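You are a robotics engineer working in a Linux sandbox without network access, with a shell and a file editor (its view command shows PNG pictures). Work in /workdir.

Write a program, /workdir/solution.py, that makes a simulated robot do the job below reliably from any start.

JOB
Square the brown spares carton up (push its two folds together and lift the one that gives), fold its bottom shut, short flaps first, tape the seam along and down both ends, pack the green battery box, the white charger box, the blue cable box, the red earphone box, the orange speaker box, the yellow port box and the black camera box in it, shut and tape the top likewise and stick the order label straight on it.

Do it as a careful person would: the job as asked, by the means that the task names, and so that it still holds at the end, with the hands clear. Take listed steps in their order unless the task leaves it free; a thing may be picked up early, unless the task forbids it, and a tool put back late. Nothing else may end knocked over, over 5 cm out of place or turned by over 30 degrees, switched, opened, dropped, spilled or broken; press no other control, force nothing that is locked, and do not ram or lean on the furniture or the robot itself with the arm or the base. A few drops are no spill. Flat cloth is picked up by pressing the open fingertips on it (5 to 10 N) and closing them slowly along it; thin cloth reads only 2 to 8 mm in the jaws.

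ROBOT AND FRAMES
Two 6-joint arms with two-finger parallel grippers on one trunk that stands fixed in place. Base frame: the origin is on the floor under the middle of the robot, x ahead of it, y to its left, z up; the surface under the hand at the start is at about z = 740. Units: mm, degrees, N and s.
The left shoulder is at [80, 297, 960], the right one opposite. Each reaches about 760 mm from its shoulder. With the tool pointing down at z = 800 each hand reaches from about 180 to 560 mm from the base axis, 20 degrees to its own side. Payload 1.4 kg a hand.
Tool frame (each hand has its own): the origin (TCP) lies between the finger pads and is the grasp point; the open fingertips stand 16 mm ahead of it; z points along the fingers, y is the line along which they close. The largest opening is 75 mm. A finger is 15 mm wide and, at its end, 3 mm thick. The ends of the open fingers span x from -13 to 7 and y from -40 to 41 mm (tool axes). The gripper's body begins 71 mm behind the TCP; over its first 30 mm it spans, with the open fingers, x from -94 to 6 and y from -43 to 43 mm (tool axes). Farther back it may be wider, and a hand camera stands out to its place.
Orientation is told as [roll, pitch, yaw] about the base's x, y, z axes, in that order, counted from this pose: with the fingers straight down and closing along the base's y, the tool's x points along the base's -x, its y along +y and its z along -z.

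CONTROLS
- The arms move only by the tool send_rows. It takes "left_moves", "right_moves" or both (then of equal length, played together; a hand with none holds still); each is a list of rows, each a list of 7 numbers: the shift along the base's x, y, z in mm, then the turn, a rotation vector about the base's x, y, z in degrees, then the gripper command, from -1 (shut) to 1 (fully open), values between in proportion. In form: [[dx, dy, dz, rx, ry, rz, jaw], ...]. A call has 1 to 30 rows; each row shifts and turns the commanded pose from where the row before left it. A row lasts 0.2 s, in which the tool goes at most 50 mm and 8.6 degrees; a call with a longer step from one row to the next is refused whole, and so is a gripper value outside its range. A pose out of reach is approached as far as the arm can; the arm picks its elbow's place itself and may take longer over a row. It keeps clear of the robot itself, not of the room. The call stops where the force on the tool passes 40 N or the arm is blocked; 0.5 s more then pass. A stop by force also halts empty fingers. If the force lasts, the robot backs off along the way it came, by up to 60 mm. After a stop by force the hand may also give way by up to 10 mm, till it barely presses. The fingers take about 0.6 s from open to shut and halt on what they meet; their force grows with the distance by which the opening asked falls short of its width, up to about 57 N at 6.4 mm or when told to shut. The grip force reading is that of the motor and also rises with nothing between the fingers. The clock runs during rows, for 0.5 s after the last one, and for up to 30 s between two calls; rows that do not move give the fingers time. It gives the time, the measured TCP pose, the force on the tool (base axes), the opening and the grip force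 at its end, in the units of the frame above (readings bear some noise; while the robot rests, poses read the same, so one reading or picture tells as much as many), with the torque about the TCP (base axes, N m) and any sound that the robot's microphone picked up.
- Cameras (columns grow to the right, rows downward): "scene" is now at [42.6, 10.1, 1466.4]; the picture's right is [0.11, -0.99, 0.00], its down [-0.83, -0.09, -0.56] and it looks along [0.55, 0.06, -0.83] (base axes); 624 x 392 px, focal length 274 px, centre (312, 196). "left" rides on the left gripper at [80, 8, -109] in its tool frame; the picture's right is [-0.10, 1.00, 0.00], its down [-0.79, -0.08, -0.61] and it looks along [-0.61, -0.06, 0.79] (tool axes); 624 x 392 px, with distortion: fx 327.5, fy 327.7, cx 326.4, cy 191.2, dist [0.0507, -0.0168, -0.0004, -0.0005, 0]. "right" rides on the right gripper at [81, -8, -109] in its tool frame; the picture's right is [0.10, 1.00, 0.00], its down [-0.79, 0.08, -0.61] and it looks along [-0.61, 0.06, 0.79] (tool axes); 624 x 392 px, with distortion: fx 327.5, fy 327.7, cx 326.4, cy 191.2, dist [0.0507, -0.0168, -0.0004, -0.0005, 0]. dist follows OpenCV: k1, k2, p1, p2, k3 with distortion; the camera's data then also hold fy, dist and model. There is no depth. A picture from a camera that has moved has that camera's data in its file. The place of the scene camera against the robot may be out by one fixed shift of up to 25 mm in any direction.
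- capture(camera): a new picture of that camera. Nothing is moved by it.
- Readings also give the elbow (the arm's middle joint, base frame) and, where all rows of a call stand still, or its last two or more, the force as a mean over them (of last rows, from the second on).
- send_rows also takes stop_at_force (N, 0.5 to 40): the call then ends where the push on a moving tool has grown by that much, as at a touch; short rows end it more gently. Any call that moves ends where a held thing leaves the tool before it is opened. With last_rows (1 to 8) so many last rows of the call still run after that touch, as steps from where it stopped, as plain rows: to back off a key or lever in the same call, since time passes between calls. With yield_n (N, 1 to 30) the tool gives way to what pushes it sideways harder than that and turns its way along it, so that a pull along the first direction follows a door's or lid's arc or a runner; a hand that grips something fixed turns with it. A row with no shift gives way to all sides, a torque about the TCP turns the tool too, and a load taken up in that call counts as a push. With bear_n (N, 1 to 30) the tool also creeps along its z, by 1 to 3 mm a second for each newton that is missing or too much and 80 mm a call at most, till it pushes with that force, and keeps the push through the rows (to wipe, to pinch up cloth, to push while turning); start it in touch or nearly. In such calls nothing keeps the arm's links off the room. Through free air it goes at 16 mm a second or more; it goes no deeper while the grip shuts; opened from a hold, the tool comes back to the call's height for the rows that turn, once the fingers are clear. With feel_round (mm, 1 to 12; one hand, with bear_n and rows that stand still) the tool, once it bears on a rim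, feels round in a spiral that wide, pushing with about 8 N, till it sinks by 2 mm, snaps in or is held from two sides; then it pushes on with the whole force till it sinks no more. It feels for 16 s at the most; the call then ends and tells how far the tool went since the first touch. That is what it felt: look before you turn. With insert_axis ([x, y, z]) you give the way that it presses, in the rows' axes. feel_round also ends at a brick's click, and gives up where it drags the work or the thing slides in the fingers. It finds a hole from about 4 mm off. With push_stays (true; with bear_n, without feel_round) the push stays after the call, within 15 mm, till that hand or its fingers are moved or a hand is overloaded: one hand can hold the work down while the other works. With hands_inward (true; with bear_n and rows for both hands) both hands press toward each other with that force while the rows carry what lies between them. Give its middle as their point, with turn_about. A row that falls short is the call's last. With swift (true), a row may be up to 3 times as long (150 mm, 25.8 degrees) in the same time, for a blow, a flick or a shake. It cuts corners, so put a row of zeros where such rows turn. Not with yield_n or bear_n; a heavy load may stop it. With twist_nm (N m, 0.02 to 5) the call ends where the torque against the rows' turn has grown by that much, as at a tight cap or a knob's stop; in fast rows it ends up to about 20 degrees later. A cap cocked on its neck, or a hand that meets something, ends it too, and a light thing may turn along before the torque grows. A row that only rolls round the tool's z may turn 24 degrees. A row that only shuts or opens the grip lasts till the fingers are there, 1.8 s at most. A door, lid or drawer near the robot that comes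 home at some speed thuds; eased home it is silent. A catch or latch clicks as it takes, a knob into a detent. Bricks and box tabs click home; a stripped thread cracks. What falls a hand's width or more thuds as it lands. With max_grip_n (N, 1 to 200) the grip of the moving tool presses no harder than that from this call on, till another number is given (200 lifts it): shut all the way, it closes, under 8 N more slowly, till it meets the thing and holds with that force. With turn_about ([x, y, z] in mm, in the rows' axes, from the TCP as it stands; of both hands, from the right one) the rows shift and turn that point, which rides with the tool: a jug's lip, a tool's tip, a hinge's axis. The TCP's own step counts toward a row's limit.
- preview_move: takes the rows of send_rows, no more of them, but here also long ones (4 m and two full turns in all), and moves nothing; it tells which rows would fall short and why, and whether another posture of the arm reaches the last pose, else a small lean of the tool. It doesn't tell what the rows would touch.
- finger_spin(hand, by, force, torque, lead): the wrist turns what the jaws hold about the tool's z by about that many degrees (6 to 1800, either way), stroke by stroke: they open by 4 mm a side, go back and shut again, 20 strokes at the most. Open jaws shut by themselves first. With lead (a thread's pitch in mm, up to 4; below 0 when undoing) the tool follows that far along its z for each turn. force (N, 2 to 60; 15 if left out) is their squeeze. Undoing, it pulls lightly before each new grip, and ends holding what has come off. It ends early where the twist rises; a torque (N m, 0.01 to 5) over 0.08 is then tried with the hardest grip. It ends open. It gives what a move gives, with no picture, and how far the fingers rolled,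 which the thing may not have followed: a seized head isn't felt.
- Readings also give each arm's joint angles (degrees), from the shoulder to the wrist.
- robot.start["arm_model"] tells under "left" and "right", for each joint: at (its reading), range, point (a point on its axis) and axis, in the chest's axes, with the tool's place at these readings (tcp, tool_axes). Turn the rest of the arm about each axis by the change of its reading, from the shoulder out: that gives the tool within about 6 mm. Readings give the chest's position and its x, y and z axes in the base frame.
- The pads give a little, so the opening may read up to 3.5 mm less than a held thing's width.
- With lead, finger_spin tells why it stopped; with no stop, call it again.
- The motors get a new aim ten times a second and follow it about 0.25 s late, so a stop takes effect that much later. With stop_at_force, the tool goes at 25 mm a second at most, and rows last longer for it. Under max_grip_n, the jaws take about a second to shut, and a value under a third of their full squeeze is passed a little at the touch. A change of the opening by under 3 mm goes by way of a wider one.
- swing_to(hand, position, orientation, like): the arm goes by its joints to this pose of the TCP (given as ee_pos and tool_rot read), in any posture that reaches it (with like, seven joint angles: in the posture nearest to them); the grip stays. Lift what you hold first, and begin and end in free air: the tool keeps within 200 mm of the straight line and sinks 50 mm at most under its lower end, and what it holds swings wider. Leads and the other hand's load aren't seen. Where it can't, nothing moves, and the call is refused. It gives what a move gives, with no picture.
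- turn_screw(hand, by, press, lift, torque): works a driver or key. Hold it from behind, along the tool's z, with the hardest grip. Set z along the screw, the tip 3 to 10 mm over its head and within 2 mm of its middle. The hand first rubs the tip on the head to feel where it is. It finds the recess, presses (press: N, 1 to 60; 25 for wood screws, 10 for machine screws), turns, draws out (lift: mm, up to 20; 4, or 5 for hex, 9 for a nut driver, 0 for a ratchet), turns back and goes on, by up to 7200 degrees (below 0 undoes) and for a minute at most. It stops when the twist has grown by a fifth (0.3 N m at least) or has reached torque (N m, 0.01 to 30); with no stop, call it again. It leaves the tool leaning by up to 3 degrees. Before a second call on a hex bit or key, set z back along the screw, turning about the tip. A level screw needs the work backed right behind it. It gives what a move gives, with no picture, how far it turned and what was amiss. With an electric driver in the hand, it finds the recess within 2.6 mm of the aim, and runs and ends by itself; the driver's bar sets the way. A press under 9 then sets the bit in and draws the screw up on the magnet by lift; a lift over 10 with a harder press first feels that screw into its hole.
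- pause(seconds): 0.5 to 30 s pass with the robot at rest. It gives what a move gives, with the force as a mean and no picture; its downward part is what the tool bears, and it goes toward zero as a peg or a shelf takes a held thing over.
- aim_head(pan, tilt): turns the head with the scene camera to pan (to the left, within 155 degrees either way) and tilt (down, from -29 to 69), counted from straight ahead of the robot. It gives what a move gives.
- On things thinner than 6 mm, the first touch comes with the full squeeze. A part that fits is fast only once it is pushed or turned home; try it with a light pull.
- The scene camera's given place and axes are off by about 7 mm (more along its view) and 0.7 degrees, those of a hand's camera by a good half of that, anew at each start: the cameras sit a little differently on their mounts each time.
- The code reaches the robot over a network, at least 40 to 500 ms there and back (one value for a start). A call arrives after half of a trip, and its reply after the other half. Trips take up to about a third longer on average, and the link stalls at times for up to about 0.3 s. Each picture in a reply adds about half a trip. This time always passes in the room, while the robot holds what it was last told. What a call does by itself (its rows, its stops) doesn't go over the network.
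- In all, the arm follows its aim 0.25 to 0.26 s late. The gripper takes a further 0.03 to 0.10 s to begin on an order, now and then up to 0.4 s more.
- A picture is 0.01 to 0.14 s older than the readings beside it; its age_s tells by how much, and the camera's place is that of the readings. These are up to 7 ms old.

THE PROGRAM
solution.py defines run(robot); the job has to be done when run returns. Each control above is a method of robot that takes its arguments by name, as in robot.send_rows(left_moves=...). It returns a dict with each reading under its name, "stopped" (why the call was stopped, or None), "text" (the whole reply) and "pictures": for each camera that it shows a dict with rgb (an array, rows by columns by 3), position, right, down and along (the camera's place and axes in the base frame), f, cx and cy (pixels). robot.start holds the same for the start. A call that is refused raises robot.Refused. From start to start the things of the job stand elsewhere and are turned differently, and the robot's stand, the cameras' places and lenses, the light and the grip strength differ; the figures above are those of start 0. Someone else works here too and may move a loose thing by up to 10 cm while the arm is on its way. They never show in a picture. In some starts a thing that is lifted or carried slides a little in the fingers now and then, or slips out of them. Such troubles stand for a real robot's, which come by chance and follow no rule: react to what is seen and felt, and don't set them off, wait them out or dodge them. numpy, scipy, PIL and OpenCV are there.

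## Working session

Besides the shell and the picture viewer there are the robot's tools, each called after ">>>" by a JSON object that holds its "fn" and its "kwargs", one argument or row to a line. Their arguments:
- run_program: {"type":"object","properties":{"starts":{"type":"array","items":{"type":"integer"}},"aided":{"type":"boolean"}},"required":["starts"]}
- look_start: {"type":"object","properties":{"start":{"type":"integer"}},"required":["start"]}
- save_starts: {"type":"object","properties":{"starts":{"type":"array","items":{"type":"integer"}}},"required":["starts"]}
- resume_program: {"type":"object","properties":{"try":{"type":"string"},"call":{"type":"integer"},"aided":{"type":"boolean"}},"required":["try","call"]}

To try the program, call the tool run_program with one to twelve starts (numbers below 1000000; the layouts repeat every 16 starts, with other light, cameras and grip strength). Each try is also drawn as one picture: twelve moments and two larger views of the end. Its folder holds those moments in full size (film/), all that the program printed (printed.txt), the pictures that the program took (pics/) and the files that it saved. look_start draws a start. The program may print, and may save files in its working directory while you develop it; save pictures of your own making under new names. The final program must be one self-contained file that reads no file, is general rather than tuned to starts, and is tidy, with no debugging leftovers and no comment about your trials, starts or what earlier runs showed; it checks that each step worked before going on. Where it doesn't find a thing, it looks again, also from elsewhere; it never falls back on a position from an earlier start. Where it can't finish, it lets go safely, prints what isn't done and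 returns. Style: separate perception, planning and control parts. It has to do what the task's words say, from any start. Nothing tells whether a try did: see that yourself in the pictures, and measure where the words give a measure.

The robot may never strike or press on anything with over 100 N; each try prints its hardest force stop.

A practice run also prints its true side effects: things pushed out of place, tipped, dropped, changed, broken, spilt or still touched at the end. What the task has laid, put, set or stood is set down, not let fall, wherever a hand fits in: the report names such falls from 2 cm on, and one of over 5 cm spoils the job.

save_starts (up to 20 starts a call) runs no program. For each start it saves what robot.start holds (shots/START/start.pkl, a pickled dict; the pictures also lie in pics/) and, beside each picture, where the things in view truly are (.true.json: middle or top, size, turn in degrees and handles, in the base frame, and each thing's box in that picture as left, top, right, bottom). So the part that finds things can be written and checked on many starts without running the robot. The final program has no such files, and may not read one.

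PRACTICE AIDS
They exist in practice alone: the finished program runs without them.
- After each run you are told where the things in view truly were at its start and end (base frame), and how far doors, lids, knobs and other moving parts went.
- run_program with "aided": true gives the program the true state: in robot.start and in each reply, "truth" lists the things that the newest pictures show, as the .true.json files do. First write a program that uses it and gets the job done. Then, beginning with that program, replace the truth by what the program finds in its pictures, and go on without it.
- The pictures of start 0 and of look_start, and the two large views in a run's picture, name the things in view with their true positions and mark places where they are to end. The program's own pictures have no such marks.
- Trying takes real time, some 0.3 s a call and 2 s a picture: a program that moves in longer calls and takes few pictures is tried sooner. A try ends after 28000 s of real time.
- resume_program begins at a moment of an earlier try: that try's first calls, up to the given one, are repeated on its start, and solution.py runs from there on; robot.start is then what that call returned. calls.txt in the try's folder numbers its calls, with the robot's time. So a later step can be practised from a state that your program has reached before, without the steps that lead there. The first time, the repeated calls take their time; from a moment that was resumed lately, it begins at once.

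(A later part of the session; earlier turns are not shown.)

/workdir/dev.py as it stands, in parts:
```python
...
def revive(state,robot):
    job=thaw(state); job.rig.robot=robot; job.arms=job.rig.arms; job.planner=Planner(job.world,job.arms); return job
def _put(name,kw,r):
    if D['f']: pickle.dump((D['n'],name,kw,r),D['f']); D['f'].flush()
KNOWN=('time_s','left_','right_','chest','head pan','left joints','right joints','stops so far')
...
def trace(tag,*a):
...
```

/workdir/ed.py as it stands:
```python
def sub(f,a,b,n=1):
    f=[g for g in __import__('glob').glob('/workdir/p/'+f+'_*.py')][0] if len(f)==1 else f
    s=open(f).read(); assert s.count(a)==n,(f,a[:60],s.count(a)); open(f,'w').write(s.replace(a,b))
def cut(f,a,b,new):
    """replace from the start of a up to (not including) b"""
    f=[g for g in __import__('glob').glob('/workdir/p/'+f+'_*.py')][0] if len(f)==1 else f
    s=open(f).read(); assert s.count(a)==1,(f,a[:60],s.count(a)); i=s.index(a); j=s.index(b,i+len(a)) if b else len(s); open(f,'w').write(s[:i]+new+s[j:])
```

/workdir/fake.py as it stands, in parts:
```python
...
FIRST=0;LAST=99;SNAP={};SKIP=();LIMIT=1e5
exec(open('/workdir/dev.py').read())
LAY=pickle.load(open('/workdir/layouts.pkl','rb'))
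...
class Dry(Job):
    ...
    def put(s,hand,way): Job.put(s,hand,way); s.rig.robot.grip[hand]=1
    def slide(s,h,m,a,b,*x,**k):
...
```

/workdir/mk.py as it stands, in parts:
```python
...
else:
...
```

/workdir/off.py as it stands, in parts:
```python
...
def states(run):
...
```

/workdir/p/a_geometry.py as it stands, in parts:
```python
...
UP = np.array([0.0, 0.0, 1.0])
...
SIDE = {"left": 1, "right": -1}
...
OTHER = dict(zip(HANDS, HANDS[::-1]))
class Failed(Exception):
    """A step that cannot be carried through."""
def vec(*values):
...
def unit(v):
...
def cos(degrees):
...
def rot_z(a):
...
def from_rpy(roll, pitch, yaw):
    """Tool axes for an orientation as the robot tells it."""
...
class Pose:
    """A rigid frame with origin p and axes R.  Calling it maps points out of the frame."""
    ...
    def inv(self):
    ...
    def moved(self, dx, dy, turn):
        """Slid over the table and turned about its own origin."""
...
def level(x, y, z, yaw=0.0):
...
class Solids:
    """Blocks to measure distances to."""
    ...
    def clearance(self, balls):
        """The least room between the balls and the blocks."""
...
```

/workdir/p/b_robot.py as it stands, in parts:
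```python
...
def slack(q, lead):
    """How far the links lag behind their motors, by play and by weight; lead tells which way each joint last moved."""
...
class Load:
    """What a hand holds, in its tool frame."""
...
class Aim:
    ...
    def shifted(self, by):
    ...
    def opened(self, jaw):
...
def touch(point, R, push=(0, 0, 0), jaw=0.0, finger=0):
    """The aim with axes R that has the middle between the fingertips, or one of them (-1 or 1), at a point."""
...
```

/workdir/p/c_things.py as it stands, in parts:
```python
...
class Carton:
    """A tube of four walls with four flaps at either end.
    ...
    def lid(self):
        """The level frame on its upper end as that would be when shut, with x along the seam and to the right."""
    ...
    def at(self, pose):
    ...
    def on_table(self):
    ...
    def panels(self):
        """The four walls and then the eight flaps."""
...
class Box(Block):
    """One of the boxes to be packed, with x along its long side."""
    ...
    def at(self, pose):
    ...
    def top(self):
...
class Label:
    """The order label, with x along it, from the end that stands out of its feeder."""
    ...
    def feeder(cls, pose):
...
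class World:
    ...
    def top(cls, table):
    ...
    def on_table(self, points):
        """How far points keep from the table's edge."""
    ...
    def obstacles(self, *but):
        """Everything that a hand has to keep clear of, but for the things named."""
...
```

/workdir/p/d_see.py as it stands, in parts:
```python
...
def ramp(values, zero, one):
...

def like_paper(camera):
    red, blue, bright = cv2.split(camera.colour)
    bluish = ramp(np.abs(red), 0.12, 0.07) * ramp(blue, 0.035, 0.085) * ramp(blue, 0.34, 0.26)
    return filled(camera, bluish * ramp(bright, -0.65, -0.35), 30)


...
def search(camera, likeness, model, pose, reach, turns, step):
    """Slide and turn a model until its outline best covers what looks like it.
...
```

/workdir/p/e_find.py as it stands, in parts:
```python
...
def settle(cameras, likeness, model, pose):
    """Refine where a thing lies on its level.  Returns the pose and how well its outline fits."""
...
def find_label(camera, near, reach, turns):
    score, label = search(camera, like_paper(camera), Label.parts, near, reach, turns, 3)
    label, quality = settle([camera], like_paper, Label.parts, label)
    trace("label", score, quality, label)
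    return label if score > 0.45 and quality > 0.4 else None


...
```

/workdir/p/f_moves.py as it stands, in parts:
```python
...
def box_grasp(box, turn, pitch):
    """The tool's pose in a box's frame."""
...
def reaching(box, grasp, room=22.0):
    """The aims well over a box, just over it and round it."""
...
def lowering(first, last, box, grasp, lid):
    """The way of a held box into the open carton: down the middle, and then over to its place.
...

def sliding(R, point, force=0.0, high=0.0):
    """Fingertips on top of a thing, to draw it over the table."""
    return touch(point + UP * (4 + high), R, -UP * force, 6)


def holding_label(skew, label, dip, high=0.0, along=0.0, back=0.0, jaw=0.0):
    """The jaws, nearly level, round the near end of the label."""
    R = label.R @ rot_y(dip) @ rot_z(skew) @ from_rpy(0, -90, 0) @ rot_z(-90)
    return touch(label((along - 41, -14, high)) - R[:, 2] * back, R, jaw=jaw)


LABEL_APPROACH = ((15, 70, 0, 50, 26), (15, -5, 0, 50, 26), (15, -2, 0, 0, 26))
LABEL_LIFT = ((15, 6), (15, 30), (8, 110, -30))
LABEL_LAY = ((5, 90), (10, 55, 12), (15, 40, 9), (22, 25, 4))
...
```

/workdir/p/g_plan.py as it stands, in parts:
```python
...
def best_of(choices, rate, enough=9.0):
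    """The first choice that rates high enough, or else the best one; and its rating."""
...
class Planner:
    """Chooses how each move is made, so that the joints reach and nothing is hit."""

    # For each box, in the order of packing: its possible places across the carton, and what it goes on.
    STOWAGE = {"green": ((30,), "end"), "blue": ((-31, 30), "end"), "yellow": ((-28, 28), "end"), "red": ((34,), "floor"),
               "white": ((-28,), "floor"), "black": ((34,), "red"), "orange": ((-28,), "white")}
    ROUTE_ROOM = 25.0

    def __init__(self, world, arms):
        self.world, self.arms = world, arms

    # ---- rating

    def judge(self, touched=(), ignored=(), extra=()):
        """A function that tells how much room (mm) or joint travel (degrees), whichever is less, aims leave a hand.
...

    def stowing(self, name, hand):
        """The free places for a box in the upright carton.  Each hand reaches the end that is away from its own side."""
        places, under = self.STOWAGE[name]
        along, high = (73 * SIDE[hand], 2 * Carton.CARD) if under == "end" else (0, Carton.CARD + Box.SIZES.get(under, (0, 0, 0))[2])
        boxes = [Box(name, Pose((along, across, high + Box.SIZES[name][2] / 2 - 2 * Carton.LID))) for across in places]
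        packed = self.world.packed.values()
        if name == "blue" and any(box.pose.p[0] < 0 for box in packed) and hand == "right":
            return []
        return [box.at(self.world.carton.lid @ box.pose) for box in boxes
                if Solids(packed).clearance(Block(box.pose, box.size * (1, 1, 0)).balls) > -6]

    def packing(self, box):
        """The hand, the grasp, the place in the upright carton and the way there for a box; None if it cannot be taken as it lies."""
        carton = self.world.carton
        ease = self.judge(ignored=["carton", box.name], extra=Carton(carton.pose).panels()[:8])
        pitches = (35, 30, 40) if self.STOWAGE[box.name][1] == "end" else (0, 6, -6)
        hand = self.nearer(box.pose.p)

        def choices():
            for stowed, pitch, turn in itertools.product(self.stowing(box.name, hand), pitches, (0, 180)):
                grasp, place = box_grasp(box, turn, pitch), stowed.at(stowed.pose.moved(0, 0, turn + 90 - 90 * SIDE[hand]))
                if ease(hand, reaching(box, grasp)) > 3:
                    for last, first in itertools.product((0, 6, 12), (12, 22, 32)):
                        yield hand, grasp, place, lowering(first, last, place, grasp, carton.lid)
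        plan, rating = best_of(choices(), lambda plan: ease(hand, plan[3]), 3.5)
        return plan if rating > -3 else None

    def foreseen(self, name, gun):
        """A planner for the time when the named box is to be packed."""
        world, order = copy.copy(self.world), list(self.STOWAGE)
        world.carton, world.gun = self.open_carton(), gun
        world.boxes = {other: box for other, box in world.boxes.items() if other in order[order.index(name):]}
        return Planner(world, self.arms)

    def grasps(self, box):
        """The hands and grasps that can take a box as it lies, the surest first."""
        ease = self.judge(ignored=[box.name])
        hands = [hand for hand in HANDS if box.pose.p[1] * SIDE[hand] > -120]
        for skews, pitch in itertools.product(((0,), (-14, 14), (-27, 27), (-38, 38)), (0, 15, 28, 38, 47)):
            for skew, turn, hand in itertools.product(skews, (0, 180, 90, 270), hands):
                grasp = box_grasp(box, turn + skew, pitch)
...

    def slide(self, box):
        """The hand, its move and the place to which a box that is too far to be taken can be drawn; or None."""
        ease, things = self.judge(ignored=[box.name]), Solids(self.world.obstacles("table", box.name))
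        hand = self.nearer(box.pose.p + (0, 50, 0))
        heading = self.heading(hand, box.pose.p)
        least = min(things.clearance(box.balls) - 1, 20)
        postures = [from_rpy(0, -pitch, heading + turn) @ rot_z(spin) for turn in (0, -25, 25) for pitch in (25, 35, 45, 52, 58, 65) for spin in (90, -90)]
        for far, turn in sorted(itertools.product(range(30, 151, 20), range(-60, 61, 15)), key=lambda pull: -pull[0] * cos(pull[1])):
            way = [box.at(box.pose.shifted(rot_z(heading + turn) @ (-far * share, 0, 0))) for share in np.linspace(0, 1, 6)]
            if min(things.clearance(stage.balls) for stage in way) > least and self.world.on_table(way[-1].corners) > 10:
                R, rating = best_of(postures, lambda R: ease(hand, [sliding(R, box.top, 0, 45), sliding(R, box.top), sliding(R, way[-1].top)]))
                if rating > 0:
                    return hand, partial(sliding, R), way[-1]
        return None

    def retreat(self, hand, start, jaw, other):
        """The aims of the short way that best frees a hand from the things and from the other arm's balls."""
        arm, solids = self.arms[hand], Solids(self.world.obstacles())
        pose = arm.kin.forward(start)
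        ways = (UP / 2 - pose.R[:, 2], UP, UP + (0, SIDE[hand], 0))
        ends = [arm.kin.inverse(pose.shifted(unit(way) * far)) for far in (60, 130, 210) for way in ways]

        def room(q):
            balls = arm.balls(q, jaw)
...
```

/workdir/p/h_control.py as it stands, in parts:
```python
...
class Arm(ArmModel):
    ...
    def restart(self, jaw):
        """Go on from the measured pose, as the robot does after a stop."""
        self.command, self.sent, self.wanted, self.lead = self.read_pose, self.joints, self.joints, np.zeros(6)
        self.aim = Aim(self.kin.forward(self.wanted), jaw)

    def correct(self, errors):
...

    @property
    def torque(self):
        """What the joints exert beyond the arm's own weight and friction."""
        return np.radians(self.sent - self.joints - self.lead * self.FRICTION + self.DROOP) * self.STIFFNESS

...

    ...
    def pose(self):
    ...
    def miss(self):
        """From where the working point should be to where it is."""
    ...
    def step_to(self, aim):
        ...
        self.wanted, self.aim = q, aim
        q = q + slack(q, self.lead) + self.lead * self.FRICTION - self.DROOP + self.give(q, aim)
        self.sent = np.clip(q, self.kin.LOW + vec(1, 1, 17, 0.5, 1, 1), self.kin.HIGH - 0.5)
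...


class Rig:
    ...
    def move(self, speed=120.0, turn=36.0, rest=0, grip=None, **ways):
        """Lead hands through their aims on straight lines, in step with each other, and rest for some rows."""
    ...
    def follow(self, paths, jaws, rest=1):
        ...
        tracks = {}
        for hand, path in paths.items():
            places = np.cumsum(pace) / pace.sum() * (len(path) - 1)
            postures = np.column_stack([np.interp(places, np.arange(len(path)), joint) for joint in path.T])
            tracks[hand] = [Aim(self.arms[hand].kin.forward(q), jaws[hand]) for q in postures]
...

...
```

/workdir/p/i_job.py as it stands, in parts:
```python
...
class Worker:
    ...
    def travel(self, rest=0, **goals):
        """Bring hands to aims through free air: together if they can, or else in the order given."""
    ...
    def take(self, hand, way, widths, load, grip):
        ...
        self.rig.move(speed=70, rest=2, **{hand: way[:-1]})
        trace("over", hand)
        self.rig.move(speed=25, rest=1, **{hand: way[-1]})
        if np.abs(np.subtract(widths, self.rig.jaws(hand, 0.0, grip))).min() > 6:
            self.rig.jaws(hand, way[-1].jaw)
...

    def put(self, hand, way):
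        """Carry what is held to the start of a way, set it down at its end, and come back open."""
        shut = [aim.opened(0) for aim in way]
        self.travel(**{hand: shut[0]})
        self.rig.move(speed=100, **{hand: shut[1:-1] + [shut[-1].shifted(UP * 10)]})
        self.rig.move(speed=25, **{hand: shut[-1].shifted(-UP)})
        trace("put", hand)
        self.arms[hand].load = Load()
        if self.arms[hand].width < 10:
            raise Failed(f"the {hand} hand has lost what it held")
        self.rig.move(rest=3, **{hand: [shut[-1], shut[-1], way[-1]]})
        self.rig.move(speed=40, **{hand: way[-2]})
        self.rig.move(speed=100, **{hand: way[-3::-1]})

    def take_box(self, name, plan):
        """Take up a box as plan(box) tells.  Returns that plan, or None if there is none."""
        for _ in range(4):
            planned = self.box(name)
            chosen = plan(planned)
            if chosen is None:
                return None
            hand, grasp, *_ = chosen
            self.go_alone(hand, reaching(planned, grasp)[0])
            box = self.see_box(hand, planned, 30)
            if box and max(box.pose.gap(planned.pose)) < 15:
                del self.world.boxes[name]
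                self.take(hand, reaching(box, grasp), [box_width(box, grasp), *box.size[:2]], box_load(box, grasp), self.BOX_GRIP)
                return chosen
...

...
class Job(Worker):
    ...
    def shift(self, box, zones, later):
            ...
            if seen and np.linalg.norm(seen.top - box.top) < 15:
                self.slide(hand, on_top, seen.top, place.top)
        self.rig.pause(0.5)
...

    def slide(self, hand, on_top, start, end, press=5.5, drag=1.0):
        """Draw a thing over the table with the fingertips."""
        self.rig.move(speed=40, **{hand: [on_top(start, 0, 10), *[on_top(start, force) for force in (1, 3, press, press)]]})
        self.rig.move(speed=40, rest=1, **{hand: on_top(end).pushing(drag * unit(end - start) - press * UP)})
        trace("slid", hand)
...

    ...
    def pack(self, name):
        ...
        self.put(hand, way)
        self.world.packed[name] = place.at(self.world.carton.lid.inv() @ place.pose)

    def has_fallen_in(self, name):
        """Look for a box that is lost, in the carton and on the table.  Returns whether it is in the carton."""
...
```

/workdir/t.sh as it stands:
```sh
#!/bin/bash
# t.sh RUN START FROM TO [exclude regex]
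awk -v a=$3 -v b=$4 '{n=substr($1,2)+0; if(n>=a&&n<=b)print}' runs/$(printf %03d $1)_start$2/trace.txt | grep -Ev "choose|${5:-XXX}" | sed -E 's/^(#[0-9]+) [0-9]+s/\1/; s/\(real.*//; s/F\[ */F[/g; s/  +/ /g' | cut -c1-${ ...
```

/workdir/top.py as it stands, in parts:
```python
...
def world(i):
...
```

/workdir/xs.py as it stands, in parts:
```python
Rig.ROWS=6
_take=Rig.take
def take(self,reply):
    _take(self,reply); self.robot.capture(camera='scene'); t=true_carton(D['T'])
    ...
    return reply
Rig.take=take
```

```bash
cd /workdir && cat > e1.py <<'E'
from ed import *
sub('d','def like_paper(camera):','def like_paper(camera, gaps=30):')
sub('d','''ramp(bright, -0.65, -0.35), 30)
''','''ramp(bright, -0.65, -0.35), gaps)


def like_label(camera):
    """With its print filled in, but not the rim of its feeder."""
    return like_paper(camera, 10)
''')
sub('e','search(camera, like_paper(camera), Label.parts','search(camera, like_label(camera), Label.parts')
sub('e','settle([camera], like_paper, Label.parts','settle([camera], like_label, Label.parts')
sub('e','return label if score > 0.45 and','return label if score > 0.33 and')
E
PYTHONPATH=. python3 e1.py; W=190 ./t.sh 64 52 62 112 'gun|check|squeezed' | head -24; echo; grep -h "took" runs/064_*/trace.txt | grep -v "w2[0-4]" | sed -E 's/.*miss\[[-0-9]+,[-0-9]+,([-0-9]+)\].*/\1/' | sort -n | uniq -c | tr '\n' ' '
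```

```text
#62 box (0.90 gre394,190(e-3,0,0/0))
#62 == 3 square the carton up 
#62 squaring (-25) (-20 24) [25,0,0] 15
#75 overbent R(miss[-6,-3,4] F[1.2 0.7 -6.7] w47.5)
#81 carton 3 0.89 0.58 [407,-26,828] h-108 Z[1,0,0] a93 f[0,0,0,0] TRUE e[-1,-1,0] r[0,0,1] a93 
#81 == 4 stand the carton bottom up 
#84 pinched L(miss[2,-2,0] F[-2.3 -5.4 2.1] w0.1) R(miss[-2,-1,-2] F[2.4 6.7 1. ] w0.0)
#85 carried L(miss[-4,-3,-1] F[-1. -5.7 1.8] w0.1) R(miss[2,-4,-3] F[-0.1 5.7 3.5] w0.0)
#86 carried L(miss[-7,-3,-1] F[-0.1 -6.1 1. ] w0.1) R(miss[6,-4,-1] F[-1. 6.2 2.6] w0.0)
#87 carried L(miss[-7,-3,-1] F[1. -6.8 -0. ] w0.1) R(miss[3,-2,-2] F[-1.2 6. 2.5] w0.0)
#92 carton 3 0.84 0.65 [405,-17,828] h-88 Z[1,0,0] a81 f[0,0,0,0] TRUE e[-2,0,0] r[0,0,0] a82 
#95 pinched L(miss[4,0,2] F[-2.6 -4.7 3.4] w0.1) R(miss[-2,-1,-3] F[-0.9 6.5 0.5] w0.0)
#96 carried L(miss[4,-1,0] F[-0.9 -5.6 2.3] w0.1) R(miss[4,0,0] F[-1.7 5.7 1.9] w0.0)
#97 carried L(miss[3,0,-1] F[0.2 -6.5 1.5] w0.1) R(miss[0,0,-1] F[-0.2 6.6 1.1] w0.0)
#98 carried L(miss[2,-1,3] F[-0.1 -7.1 -0.4] w0.1) R(miss[0,3,2] F[-0.5 6.7 -0.3] w0.0)
#103 carton 3 0.72 0.76 [428,-23,876] h-67 Z[0,0,-1] a61 f[1,1,0,1] TRUE e[-1,0,-1] r[0,0,0] a62 
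#106 pinched L(miss[11,-8,9] F[-1.2 -1.9 4.8] w0.0) R(miss[-8,9,-5] F[-1.8 3.6 3.3] w0.0)
#107 carried L(miss[12,-25,23] F[-0.9 0.3 1.8] w0.0) R(miss[-20,21,2] F[0.4 1.3 3. ] w0.0)
#112 carton 3 0.63 0.53 [422,-30,876] h-38 Z[0,0,-1] a62 f[-1,0,1,5] TRUE e[1,0,-1] r[0,0,0] a62 

      2 -3      17 -2      14 -1      16 0      15 1      11 2      10 3       8 4       5 5       5 6       2 7       3 8       1 9       2 10       1 11 
```

```bash
cd /workdir && n=$(grep "== 9" runs/064_start55/trace.txt | cut -d' ' -f1 | tr -d '#'); W=150 ./t.sh 64 55 $n $((n+95)) 'gun|check|boxes \(0.[0-3]' | head -40; grep -E "== 1[0-8]|put L|put R|overbent|took" runs/064_start58/trace.txt | tail -27 | sed -E 's/^(#[0-9]+) [0-9]+s/\1/; s/\(real.*//; s/ F\[[^]]*\]//g' | tr '\n' ' '
```

```text
#234 carton 3 0.82 0.72 [481,-26,792] h-92 Z[0,0,1] a88 f[1,2,3,2] TRUE e[-1,-4,0] r[0,0,-1] a88 
#234 == 9 draw the carton near 
#237 flap L(miss[2,1,0] F[-0. -0.3 -0.2] w2.8)
#244 carton 3 0.79 0.72 [447,-17,792] h-89 Z[0,0,1] a88 f[2,0,-2,2] TRUE e[-1,-2,0] r[0,0,0] a88 
#244 == 10 pack the green box 
#246 box (0.78 gre544,227(e-3,4,0/1))
#247 over L(miss[2,1,6] F[1.3 -0.6 -2.1] w74.7)
#249 took L(miss[5,1,7] F[0.6 -0.4 -1.5] w53.4) (54 72 54)
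#254 put L(miss[0,-4,11] F[1. -0.7 -2.3] w53.4)
#257 == 11 pack the blue box 
#257 shifting blu722,-106(?)
#257 slide (right blu618,-214(?))
#259 box (0.91 blu729,-106(e7,-2,0/-1))
#261 slid R(miss[-17,5,-22] F[-3.5 -2.8 -0.5] w6.2)
#264 box (0.63 blu739,-144(e34,-16,-8/42)TILT90)
#264 shifting blu739,-144(e34,-16,-8/42)TILT90
#264 slide (right blu628,-245(e-77,-118,-8/42)TILT90)
#266 box (0.53 blu729,-135(e25,-8,-8/3)TILT90)
#268 slid R(miss[-15,12,-22] F[-3.5 -3.4 -1.2] w5.9)
#271 box (0.19 blu724,-144(e36,-6,0/77)TILT180)
#281 boxes (0.57 blu686,-138(e-2,0,0/0)TILT180)
#281 shifting blu686,-138(e-2,0,0/0)TILT180
#281 slide (right blu589,-192(e-98,-53,0/0)TILT180)
#283 box (0.87 blu693,-139(e5,0,0/0)TILT180)
#285 slid R(miss[-9,-2,-21] F[-3.7 -2.1 -0.9] w6.0)
#288 box (0.59 blu684,-150(e15,9,-8/44)TILT90)
#288 shifting blu684,-150(e15,9,-8/44)TILT90
#290 box (0.71 blu681,-154(e12,5,-8/-1)TILT90)
#290 slide (right blu574,-178(e-95,-19,-8/-1)TILT90)
#292 box (0.65 blu678,-158(e10,1,-8/5)TILT90)
#294 slid R(miss[19,7,18] F[-3.1 -1.5 -6.9] w4.7)
#297 box (0.63 blu578,-174(e8,3,-8/23)TILT90)
#297 shifting blu578,-174(e8,3,-8/23)TILT90
#297 slide None
#297 failed the blue box cannot be taken as it lies
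#305 carton 3 0.64 0.66 [391,-37,792] h-115 Z[0,0,1] a88 f[2,8,1,1] TRUE e[1,-3,0] r[0,0,0] a88 
#306 shifting blu578,-174(e8,3,-8/23)TILT90
#308 box (0.48 blu568,-161(e-1,16,-8/19)TILT90)
#310 box (0.49 blu567,-163(e-3,14,-8/19)TILT90)
#311 over R(miss[1,3,0] F[-0. -0.5 -0.8] w62.0)
#248 put L(miss[0,0,3] w38.8) #258 took L(miss[6,-2,3] w39.0) (40 76 40) #263 put L(miss[-1,-6,8] w39.0) #266 == 12 pack the yellow box  #271 took R(miss[0,-3,3] w41.5) (42 52 42) #276 put R(miss[-7,3,7] w41.5) #279 == 13 pack the red box  #284 took L(miss[-3,0,-2] w50.2) (52 58 52) #289 put L(miss[1,-1,5] w50.2) #292 == 14 pack the white box  #297 took L(miss[2,-4,6] w45.7) (46 62 46) #301 put L(miss[0,-5,4] w45.7) #311 took L(miss[-1,-5,0] w45.8) (46 62 46) #316 put L(miss[-4,5,28] w45.8) #319 == 15 pack the black box  #324 took L(miss[6,-2,7] w47.1) (48 48 38) #328 put L(miss[4,-2,7] w47.1) #338 took L(miss[0,1,-2] w37.3) (38 48 38) #344 put L(miss[0,-5,4] w37.3) #347 == 16 pack the orange box  #352 took L(miss[1,-3,0] w43.6) (44 56 44) #357 put L(miss[-5,-2,23] w43.6) #360 == 17 fold the short flaps of the top  #363 overbent L(miss[23,-28,25] w0.0) R(miss[-2,4,3] w0.0) #369 == 18 turn the top's seam to the gun  #453 took R(miss[0,1,0] w21.7) (22) #457 put R(miss[-2,-2,0] w21.7) 
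```

```bash
cd /workdir && cat > e1.py <<'E'
from ed import *
# trimming
sub('h','''        self.command, self.sent, self.wanted, self.lead = self.read_pose, self.joints, self.joints, np.zeros(6)
''','''        self.command, self.sent, self.wanted = self.read_pose, self.joints, self.joints
        self.lead, self.lag = np.zeros(6), np.zeros(6)
''')
sub('h','''    @property
    def torque(self):''','''    def trim(self):
        """Up to the next journey, make up for what more friction than usual holds the joints back by.  The hand must be free."""
        self.lag = np.clip(self.lag + 0.9 * (self.wanted - self.angles), -1, 1)

    @property
    def torque(self):''')
sub('h','self.sent - self.joints - self.lead * self.FRICTION + self.DROOP','self.sent - self.joints - self.lead * self.FRICTION - self.lag + self.DROOP')
sub('h','q + slack(q, self.lead) + self.lead * self.FRICTION - self.DROOP','q + slack(q, self.lead) + self.lead * self.FRICTION + self.lag - self.DROOP')
sub('h','''        for hand, path in paths.items():
            places =''','''        for hand, path in paths.items():
            self.arms[hand].lag = np.zeros(6)
            places =''')
sub('i','''        trace("over", hand)
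''','''        trace("over", hand)
        self.arms[hand].trim()
''')
cut('i','    def put(self, hand, way):','    def take_box','''    def put(self, hand, way):
        """Carry what is held to the start of a way, set it down at its end, and come back open."""
        arm, shut = self.arms[hand], [aim.opened(0) for aim in way]
        self.travel(**{hand: shut[0]})
        self.rig.move(speed=100, **{hand: shut[1:-1]})
        for aside in ((0, 0, 0), (0, 12, 0), (0, -12, 0), (-10, 0, 0), (10, 0, 0), (0, 0, 0)):
            if self.lower(hand, shut[-2].shifted(aside), shut[-1].shifted(aside)):
                break
        trace("put", aside, hand)
        arm.load = Load()
        if arm.width < 10:
            raise Failed(f"the {hand} hand has lost what it held")
        self.rig.move(rest=3, **{hand: [arm.aim, arm.aim, arm.aim.opened(way[-1].jaw)]})
        self.rig.move(speed=40, **{hand: way[-2].shifted(aside)})
        self.rig.move(speed=100, **{hand: way[-3::-1]})

    def lower(self, hand, over, down):
        """Lower what is held.  Returns whether it gets down, and does not come to rest on something else."""
        arm = self.arms[hand]
        self.rig.move(speed=60, rest=2, **{hand: [over, down.shifted(UP * 8)]})
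        trace("lowered", hand)
        if arm.miss[2] < 13:
            arm.trim()
        self.rig.move(speed=25, **{hand: down})
        return arm.miss[2] < 13

''')
# stowing
cut('g','    # For each box, in the order of packing','    ROUTE_ROOM','''    # For each box, in the order of packing: how far from the carton's middle it is meant to go, along it and across it.
    END = 73
    STOWAGE = {"green": (END, 30), "blue": (END, -31), "yellow": (END, 30), "red": (0, 34), "white": (0, -28), "black": (0, 34), "orange": (0, -28)}
''')
cut('g','    def stowing(self','    def foreseen','''    def stowing(self, name, hand):
        """The best places for a box in the upright carton.  Each hand reaches the end that is away from its own side."""
        meant = np.multiply(self.STOWAGE[name], (SIDE[hand], 1))
        rated = []
        for spot in itertools.product((self.END * SIDE[hand], *range(-24, 25, 4)), (meant[1], *range(-45, 46, 15))):
            box, room = self.stowed(name, spot)
            rated.append((min(room, 13) - np.linalg.norm(spot - meant) / 30, box))
        best = max(rating for rating, _ in rated)
        return [box.at(self.world.carton.lid @ box.pose) for rating, box in sorted(rated, key=lambda pair: -pair[0])[:2] if rating > best - 1]

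    def stowed(self, name, spot):
        """A box at a spot in the lid's frame, on the bottom or on another box.

        Also tells how many mm it has to spare: beside it, under the short flaps as they are bent in, and before it would tip.
        """
        half, packed = np.divide(Box.SIZES[name], 2), list(self.world.packed.values())
        gaps = [(np.abs(spot - box.pose.p[:2]) - half[:2] - np.ptp(box.corners, axis=0)[:2] / 2).max() for box in packed]
        under = max((box for box, gap in zip(packed, gaps) if gap < 0), key=lambda box: box.top[2], default=None)
        bottom = under.top[2] if under else Carton.CARD * (1 + (abs(spot[0]) > 30)) - 2 * Carton.LID
        to_wall = vec(Carton.LONG, Carton.WIDE) / 2 - np.abs(spot) - half[:2]
        below_hinge = -1.5 * Carton.CARD - bottom - 2 * half[2]
        rooms = [gap for box, gap in zip(packed, gaps) if box.top[2] > bottom + 3]
        rooms += [to_wall[1] - 12, max(below_hinge - 54, math.hypot(to_wall[0], below_hinge) - Carton.FLAP + 4), below_hinge]
        if under:
            rooms.append((under.size / 2 - np.abs(under.pose.inv()((*spot, 0))))[:2].min() - 8)
        return Box(name, Pose((*spot, bottom + half[2]))), min(rooms)

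    def packing(self, box):
        """The hand, the grasp, the place in the upright carton and the way there for a box; None if it cannot be taken as it lies."""
        carton = self.world.carton
        ease = self.judge(ignored=["carton", box.name], extra=Carton(carton.pose).panels()[:8])
        hand = self.nearer(box.pose.p)

        def choices():
            for stowed in self.stowing(box.name, hand):
                pitches = (35, 30, 40) if abs(carton.lid.inv()(stowed.pose.p)[0]) > 50 else (0, 6, -6)
                for pitch, turn in itertools.product(pitches, (0, 180)):
                    grasp, place = box_grasp(box, turn, pitch), stowed.at(stowed.pose.moved(0, 0, turn + 90 - 90 * SIDE[hand]))
                    if ease(hand, reaching(box, grasp)) > 3:
                        for last, first in itertools.product((0, 6, 12), (12, 22, 32)):
                            yield hand, grasp, place, lowering(first, last, place, grasp, carton.lid)
        plan, rating = best_of(choices(), lambda plan: ease(hand, plan[3]), 3.5)
        return plan if rating > -3 else None

''')
sub('i','''        self.world.packed[name] = place.at(self.world.carton.lid.inv() @ place.pose)
''','''        self.world.packed[name] = place.at(self.world.carton.lid.inv() @ place.pose)
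        trace("stowed", self.world.packed[name].pose.p, place)
''')
# sliding
cut('f','def sliding(','def holding_label','''def sliding(R, point, force=0.0, high=0.0):
    """The lower fingertip on top of a thing, to draw it over the table."""
    return touch(point + UP * (2.5 + high), R, -UP * force, 6, -np.sign(R[2, 1]))


def slide_points(box, place):
    """Where a fingertip begins and ends as it draws a box to a place: behind the middle, or the box would tip over."""
    ahead, limit = box.pose.R.T @ unit(place.top - box.top), np.abs(box.size / 2 - 11)
    behind = box.pose.R @ np.clip(-0.5 * box.size[2] * ahead, -limit, limit)
    return box.top + behind, place.top + behind


''')
sub('i','self.slide(hand, on_top, seen.top, place.top)','self.slide(hand, on_top, *slide_points(seen, place))')
sub('i','''        self.rig.move(speed=40, **{hand: [on_top(start, 0, 10), *[on_top(start, force) for force in (1, 3, press, press)]]})
''','''        self.rig.move(speed=40, rest=2, **{hand: on_top(start, 0, 12)})
        self.arms[hand].trim()
        self.rig.move(speed=40, **{hand: [on_top(start, force) for force in (1, 3, press, press)]})
        trace("pressed", hand)
''')
cut('g','    def slide(self, box):','    def retreat','''    def slide(self, box):
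        """The hand, its move and the place to which a box that cannot be taken is drawn: if it may be, one where it can.  Or None."""
        slides = itertools.islice(self.slides(box), 12)
        return best_of(slides, lambda slide: any(self.grasps(slide[-1])), 1)[0]

    def slides(self, box):
        ease, things = self.judge(ignored=[box.name]), Solids(self.world.obstacles("table", box.name))
        nearer, least = self.nearer(box.pose.p + (0, 50, 0)), min(things.clearance(box.balls) - 1, 20)
        pulls = sorted(itertools.product(range(30, 151, 20), range(-105, 106, 15)), key=lambda pull: -pull[0] * (0.3 + cos(pull[1])))
        for hand in (nearer, OTHER[nearer]):
            heading = self.heading(hand, box.pose.p)
            postures = [from_rpy(0, -pitch, heading + turn) @ rot_z(spin)
                        for turn in (0, -25, 25, -50, 50) for pitch in (25, 35, 45, 52, 58, 65, 15) for spin in (90, -90)]
            postures = [R for R in postures if ease(hand, [sliding(R, box.top, 0, high) for high in (0, 45)]) > 0]
            for far, turn in pulls if postures else ():
                way = [box.at(box.pose.shifted(rot_z(heading + turn) @ (-far * share, 0, 0))) for share in np.linspace(0, 1, 6)]
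                if min(things.clearance(stage.balls) for stage in way) > least and self.world.on_table(way[-1].corners) > 10:
                    points = np.linspace(*slide_points(box, way[-1]), 3)
                    R, rating = best_of(postures, lambda R: ease(hand, [sliding(R, point) for point in points]))
                    if rating > 0:
                        yield hand, partial(sliding, R), way[-1]

''')
E
PYTHONPATH=. python3 e1.py; cat > w36.py <<'E'
from off import *
j=states('64_50')[10]; P=j.planner; w=j.world
b=w.boxes['green']=w.boxes['green'].at(level(556,39,749,115))
t=time.process_time(); s=P.slide(b); print(s and (s[0],s[1].args[0][:,2],s[2].pose.p,any(P.grasps(s[2]))),time.process_time()-t)
j=states('64_55')[11]; P=j.planner; w=j.world
for n in ('blue','black'):
  t=time.process_time(); s=P.slide(w.boxes[n]); print(s and (s[0],s[1].args[0][:,2],s[2].pose.p,any(P.grasps(s[2]))),time.process_time()-t)
E
OMP_NUM_THREADS=1 timeout 300 python3 w36.py;  OMP_NUM_THREADS=1 timeout 500 python3 fake.py 0:16 'WARN|failed' 2>&1 | head; for i in 0 2 5 7; do grep -h "stowed\|END" /tmp/dry$i.txt | sed -E 's/.*stowed (\S+) (...).*/\2\1/' | tr '\n' ' '; echo; done
```

```text
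('left', array([ 0.3, -0. , -1. ]), array([549.3, 188.9, 749. ]), True) 0.029934272999999956
('right', array([ 0.5,  0.5, -0.7]), array([ 618.1, -214.4,  752. ]), True) 0.038171409000000045
None 0.062008967000000026
gre[73,30,-88] blu[73,-31,-86] yel[-73,30,-88] red[-4,34,-87] whi[-12,-28,-84] bla[0,34,-62] ora[-4,-28,-54] END 0: 1027s 377 calls 92 pics cpu 4 
gre[73,30,-88] blu[73,-31,-86] yel[-73,30,-88] red[-4,34,-87] whi[-12,-28,-84] bla[0,34,-62] ora[-4,-28,-54] END 2: 1021s 369 calls 92 pics cpu 4 
gre[73,30,-88] blu[-73,-31,-86] yel[-73,30,-88] red[-4,34,-87] whi[0,30,-56] bla[0,30,-28] ora[4,-30,-88] END 5: 1010s 364 calls 90 pics cpu 4 
gre[73,30,-88] blu[-73,-31,-86] yel[-73,30,-88] red[-4,34,-87] whi[0,30,-56] bla[0,30,-28] ora[4,-30,-88] END 7: 1140s 426 calls 102 pics cpu 5 
```

```bash
cd /workdir && cat > e1.py <<'E'
from ed import *
sub('g','np.linalg.norm(spot - meant) / 30','np.linalg.norm(spot - meant) / 10')
sub('g','- Carton.FLAP + 4), below_hinge]','- Carton.FLAP + 4), below_hinge - 18]')
sub('/workdir/dev.py','job.planner=Planner(job.world,job.arms); return job','job.planner=Planner(job.world,job.arms)\n    for a in job.arms.values(): a.__dict__.setdefault("lag",np.zeros(6))\n    return job')
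E
PYTHONPATH=. python3 e1.py; OMP_NUM_THREADS=1 timeout 500 python3 fake.py 5,7 'WARN|failed' 2>&1 | head; for i in 5 7; do grep -h "stowed\|END" /tmp/dry$i.txt | sed -E 's/.*stowed (\S+) (...).*/\2\1/' | tr '\n' ' '; echo; done
for d in runs/055_* runs/064_*; do echo -n "${d:6:2}_${d:14}: "; awk '/== 3/,/== 5/' $d/trace.txt | grep -E " carton [0-9]" | sed -E 's/.* (h-?[0-9]+) Z\[[-0-9]+,[-0-9]+,-?([0-9]+)\].*TRUE.* a([0-9]+).*/\1\/\2:\3/' | grep -v ":2$" | tr '\n' ' '; echo -n "| "; done; echo; python3 mk.py from=64_52:4 last=4 extra=xs.py limit=400
```

```text
gre[73,30,-88] blu[-73,-31,-86] yel[-73,30,-88] red[-4,34,-87] whi[8,-30,-84] bla[0,34,-62] ora[0,-28,-54] END 5: 1011s 364 calls 90 pics cpu 4 
gre[73,30,-88] blu[-73,-31,-86] yel[-73,30,-88] red[-4,34,-87] whi[8,-30,-84] bla[0,34,-62] ora[0,-30,-54] END 7: 1142s 426 calls 102 pics cpu 5 
55_34: h-95/0:93 h-95/0:93 h-97/1:93 | 55_35: h-74/0:93 h-74/0:93 h-92/1:92 | 55_36: h-108/0:92 h-108/0:92 h-92/1:93 | 55_37: h-91/0:93 h-91/0:93 h-103/1:102 h-104/1:102 h-89/1:89 | 55_39: h-101/0:93 h-100/0:93 h-90/1:91 | 55_40: h-84/0:93 h-84/0:93 h-89/1:89 | 55_41: h-84/0:92 h-85/0:92 h-90/1:91 | 55_43: h-91/0:92 h-91/0:92 h-93/1:91 | 55_44: h-90/0:93 h-89/0:93 h-93/1:94 | 55_45: h-95/0:93 h-95/0:93 h-90/1:90 | 55_46: h-121/0:82 h-54/0:82 h-84/0:82 h17/0:82 h-89/0:90 h-89/0:90 h-64/0:90 h-115/0:90 | 55_47: h-74/0:93 h-74/0:93 h-86/1:86 | 64_48: h-90/0:93 h-89/1:90 | 64_49: h-75/0:93 h-81/0:91 h-103/1:102 h-87/1:87 | 64_50: h-95/0:93 h-95/1:92 | 64_51: h-74/0:93 h-91/1:91 | 64_52: h-108/0:93 h-88/0:82 h-67/1:62 h-38/1:62 h0/1:62 h0/1:66 h0/1:65 | 64_53: h-92/0:93 h-90/1:92 | 64_54: h-88/0:93 h-90/1:91 | 64_55: h-100/0:93 h-100/0:93 h-91/1:91 | 64_56: h-85/0:93 h-89/1:90 | 64_57: h-84/0:92 h-91/1:91 | 64_58: h-86/0:93 h-94/1:95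 | 64_59: h-89/0:93 h-91/1:92 | 
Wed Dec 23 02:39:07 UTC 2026
resume at call 81
```

>>> {"fn": "resume_program", "kwargs": {
  "try": "064_start52",
  "call": 81,
  "aided": true
}}

```text
start 52: the program ran to its end; ended at 250 s after 78 calls; force stops 0; side effects: none; picture: runs/065_start52/film.png
truly, at the start (base frame, mm): brown spares carton middle [420.0, -19.0, 742.0], turned -111.0 degrees; green battery box middle [414.0, 179.0, 749.0], turned -13.0 degrees; brown spares carton inside top [378.0, -3.0, 828.0], turned -111.0 degrees; white charger box middle [275.0, 161.0, 757.0], turned 94.0 degrees; blue cable box middle [539.0, 227.0, 752.0], turned 122.0 degrees; red earphone box middle [274.0, 308.0, 754.0], turned -176.0 degrees; orange speaker box middle [556.0, 314.0, 753.0], turned 78.0 degrees; yellow port box middle [325.0, -331.0, 750.0], turned -60.0 degrees; black camera box middle [428.0, 282.0, 751.0], turned 16.0 degrees; brown spares carton back bottom flap middle [272.0, -145.0, 752.0], turned to 0.0 degrees (shut 90.0, open 0.0); brown spares carton left bottom flap middle [348.0, 46.0, 749.0], turned to 0.0 degrees (shut 90.0, open 0.0); brown spares carton front bottom flap middle [332.0, 14.0, 742.0], turned to 0.0 degrees (shut 90.0, open 0.0); brown spares carton back wall middle [360.0, -178.0, 752.0], turned to 178.0 degrees (shut 90.0, open 0.0); brown spares carton left wall middle [432.0, 14.0, 749.0], turned to 2.0 degrees (shut 90.0, open 0.0); brown spares carton back top flap middle [448.0, -211.0, 752.0], turned to 0.0 degrees (shut 90.0, open 0.0); brown spares carton left top flap middle [516.0, -18.0, 749.0], turned to 0.0 degrees (shut 90.0, open 0.0)
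truly, at the end (base frame, mm): brown spares carton middle [320.0, -26.0, 876.0], turned -89.0 degrees; green battery box middle [400.0, 183.0, 749.0], turned -109.0 degrees; brown spares carton inside top [407.0, -25.0, 921.0], turned -89.0 degrees; white charger box middle [275.0, 161.0, 757.0], turned 94.0 degrees; blue cable box middle [539.0, 227.0, 752.0], turned 122.0 degrees; red earphone box middle [274.0, 308.0, 754.0], turned -176.0 degrees; orange speaker box middle [556.0, 314.0, 753.0], turned 78.0 degrees; black camera box middle [428.0, 282.0, 751.0], turned 16.0 degrees; order label middle [635.0, -394.0, 815.0], turned -132.0 degrees; brown spares carton right bottom flap middle [408.0, -148.0, 966.0], turned to -0.0 degrees (shut 90.0, open 0.0); brown spares carton left bottom flap middle [406.0, 95.0, 966.0], turned to -0.0 degrees (shut 90.0, open 0.0); brown spares carton right wall middle [408.0, -148.0, 876.0], turned to 88.7 degrees (shut 90.0, open 0.0); brown spares carton front bottom flap middle [321.0, -26.0, 970.0], turned to 0.5 degrees (shut 90.0, open 0.0); brown spares carton left wall middle [406.0, 95.0, 876.0], turned to 88.7 degrees (shut 90.0, open 0.0); brown spares carton back bottom flap middle [494.0, -27.0, 970.0], turned to 0.0 degrees (shut 90.0, open 0.0); brown spares carton right top flap middle [408.0, -148.0, 787.0], turned to -0.0 degrees (shut 90.0, open 0.0)
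truly, parts that move: brown spares carton back bottom flap turns from 90 (shut) to 0 (open) degrees: 0 at the start, 0 to 0 on the way, 0 at the end; brown spares carton left bottom flap turns from 90 (shut) to 0 (open) degrees: 0 at the start, 0 to 0 on the way, -0 at the end; brown spares carton front bottom flap turns from 90 (shut) to 0 (open) degrees: 0 at the start, 0 to 0.5 on the way, 0.5 at the end; brown spares carton back wall turns from 90 (shut) to 0 (open) degrees: 178 at the start, 45 to 178 on the way, 91 at the end; brown spares carton left wall turns from 90 (shut) to 0 (open) degrees: 2 at the start, 2 to 135 on the way, 88.7 at the end; brown spares carton back top flap turns from 90 (shut) to 0 (open) degrees: 0 at the start, 0 to 0 on the way, 0 at the end; brown spares carton left top flap turns from 90 (shut) to 0 (open) degrees: 0 at the start, 0 to 0.2 on the way, 0.2 at the end; brown spares carton front top flap turns from 90 (shut) to 0 (open) degrees: 0 at the start, 0 to 0.3 on the way, 0.3 at the end
#159 249s end real 62 cpu 2
```

```bash
cd /workdir && grep -E "snap|choose.*pinch|pinched|carried| carton " runs/065_start52/trace.txt | sed -E 's/^#[0-9]+ [0-9]+s +//; s/snap //; s/ F\[[^]]*\]//g; s/ w0..//g' | awk '{k=$1 $2 $3 $4; if(k!=p)print; p=k}' | cut -c1-110 | head -42
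```

```text
== 4 stand the carton bottom up (real 0 cpu 0)
choose left pinching ((0 (-28 0 0) 240 -0.04) 37 -70 10) 15
choose right pinching ((0 (-28 0 0) 240 -0.04) 24 -40 10) -0.79
choose left pinching ((0 (0 0 22) 240 0) 37 -20 -20) 46
choose right pinching ((0 (0 0 22) 240 0) 37 -20 -20) 34
[408,-25,828] h-108 Z[54,-19,0] a93  [244,237,-154] [-258,212,0]
[408,-25,828] h-108 Z[54,-18,0] a93  [166,58,-6] [-165,47,1]
[408,-28,829] h-108 Z[54,-18,0] a91  [123,23,-1] [-121,24,0]
pinched L(miss[2,-1,-1]) R(miss[-1,-1,-1])
[408,-27,833] h-103 Z[55,-13,0] a85  [121,24,-1] [-124,24,0]
carried L(miss[-4,-3,-1]) R(miss[2,-5,-4])
[408,-24,834] h-95 Z[57,-6,0] a83  [120,24,-2] [-124,24,0]
carried L(miss[-7,-4,-1]) R(miss[4,-4,-3])
[407,-19,828] h-88 Z[57,1,0] a82  [119,23,-1] [-125,23,0]
carried L(miss[-6,-3,-1]) R(miss[2,-1,0])
[408,-20,828] h-89 Z[57,1,0] a82  [160,38,5] [-162,36,-2]
[407,-19,828] h-89 Z[57,1,0] a83  [201,101,1] [-195,99,-12]
carton 3 0.84 0.67 [405,-18,828] h-88 Z[1,0,0] a82 f[0,0,0,0] TRUE e[-2,0,0] r[0,0,0] a83 
choose left pinching ((0 (-28 0 0) 240 -0.04) 37 -55 15) 11
choose right pinching ((0 (-28 0 0) 240 -0.04) 37 -65 5) 9
[407,-19,828] h-89 Z[57,1,0] a83  [285,208,-45] [-252,206,-46]
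[408,-19,829] h-88 Z[57,1,0] a88  [122,-2,-28] [-123,3,-35]
pinched L(miss[3,0,0]) R(miss[-3,-1,-3])
[408,-19,829] h-88 Z[57,1,0] a89  [122,-2,-28] [-123,3,-35]
[412,-20,865] h-88 Z[54,2,-17] a89  [123,1,-28] [-123,4,-36]
[410,-19,883] h-88 Z[50,2,-28] a89  [123,1,-30] [-123,5,-36]
[409,-20,899] h-88 Z[40,1,-40] a89  [123,2,-30] [-122,6,-36]
carried L(miss[5,-1,0]) R(miss[2,0,0])
[406,-20,905] h-89 Z[24,1,-52] a89  [123,3,-31] [-122,8,-37]
carried L(miss[5,-1,-2]) R(miss[2,0,-2])
[405,-20,876] h-89 Z[0,0,-57] a88  [123,2,-34] [-122,5,-33]
carried L(miss[1,0,5]) R(miss[-3,1,5])
[405,-20,876] h-89 Z[0,0,-57] a88  [162,-2,-40] [-158,7,-47]
[404,-20,876] h-89 Z[0,0,-57] a88  [195,-17,-91] [-189,-13,-89]
[405,-20,876] h-89 Z[0,0,-57] a88  [267,-66,-177] [-239,-72,-176]
carton 3 0.83 0.69 [404,-21,876] h-89 Z[0,0,-1] a88 f[1,1,0,1] TRUE e[-1,-1,-1] r[0,0,0] a88 
```

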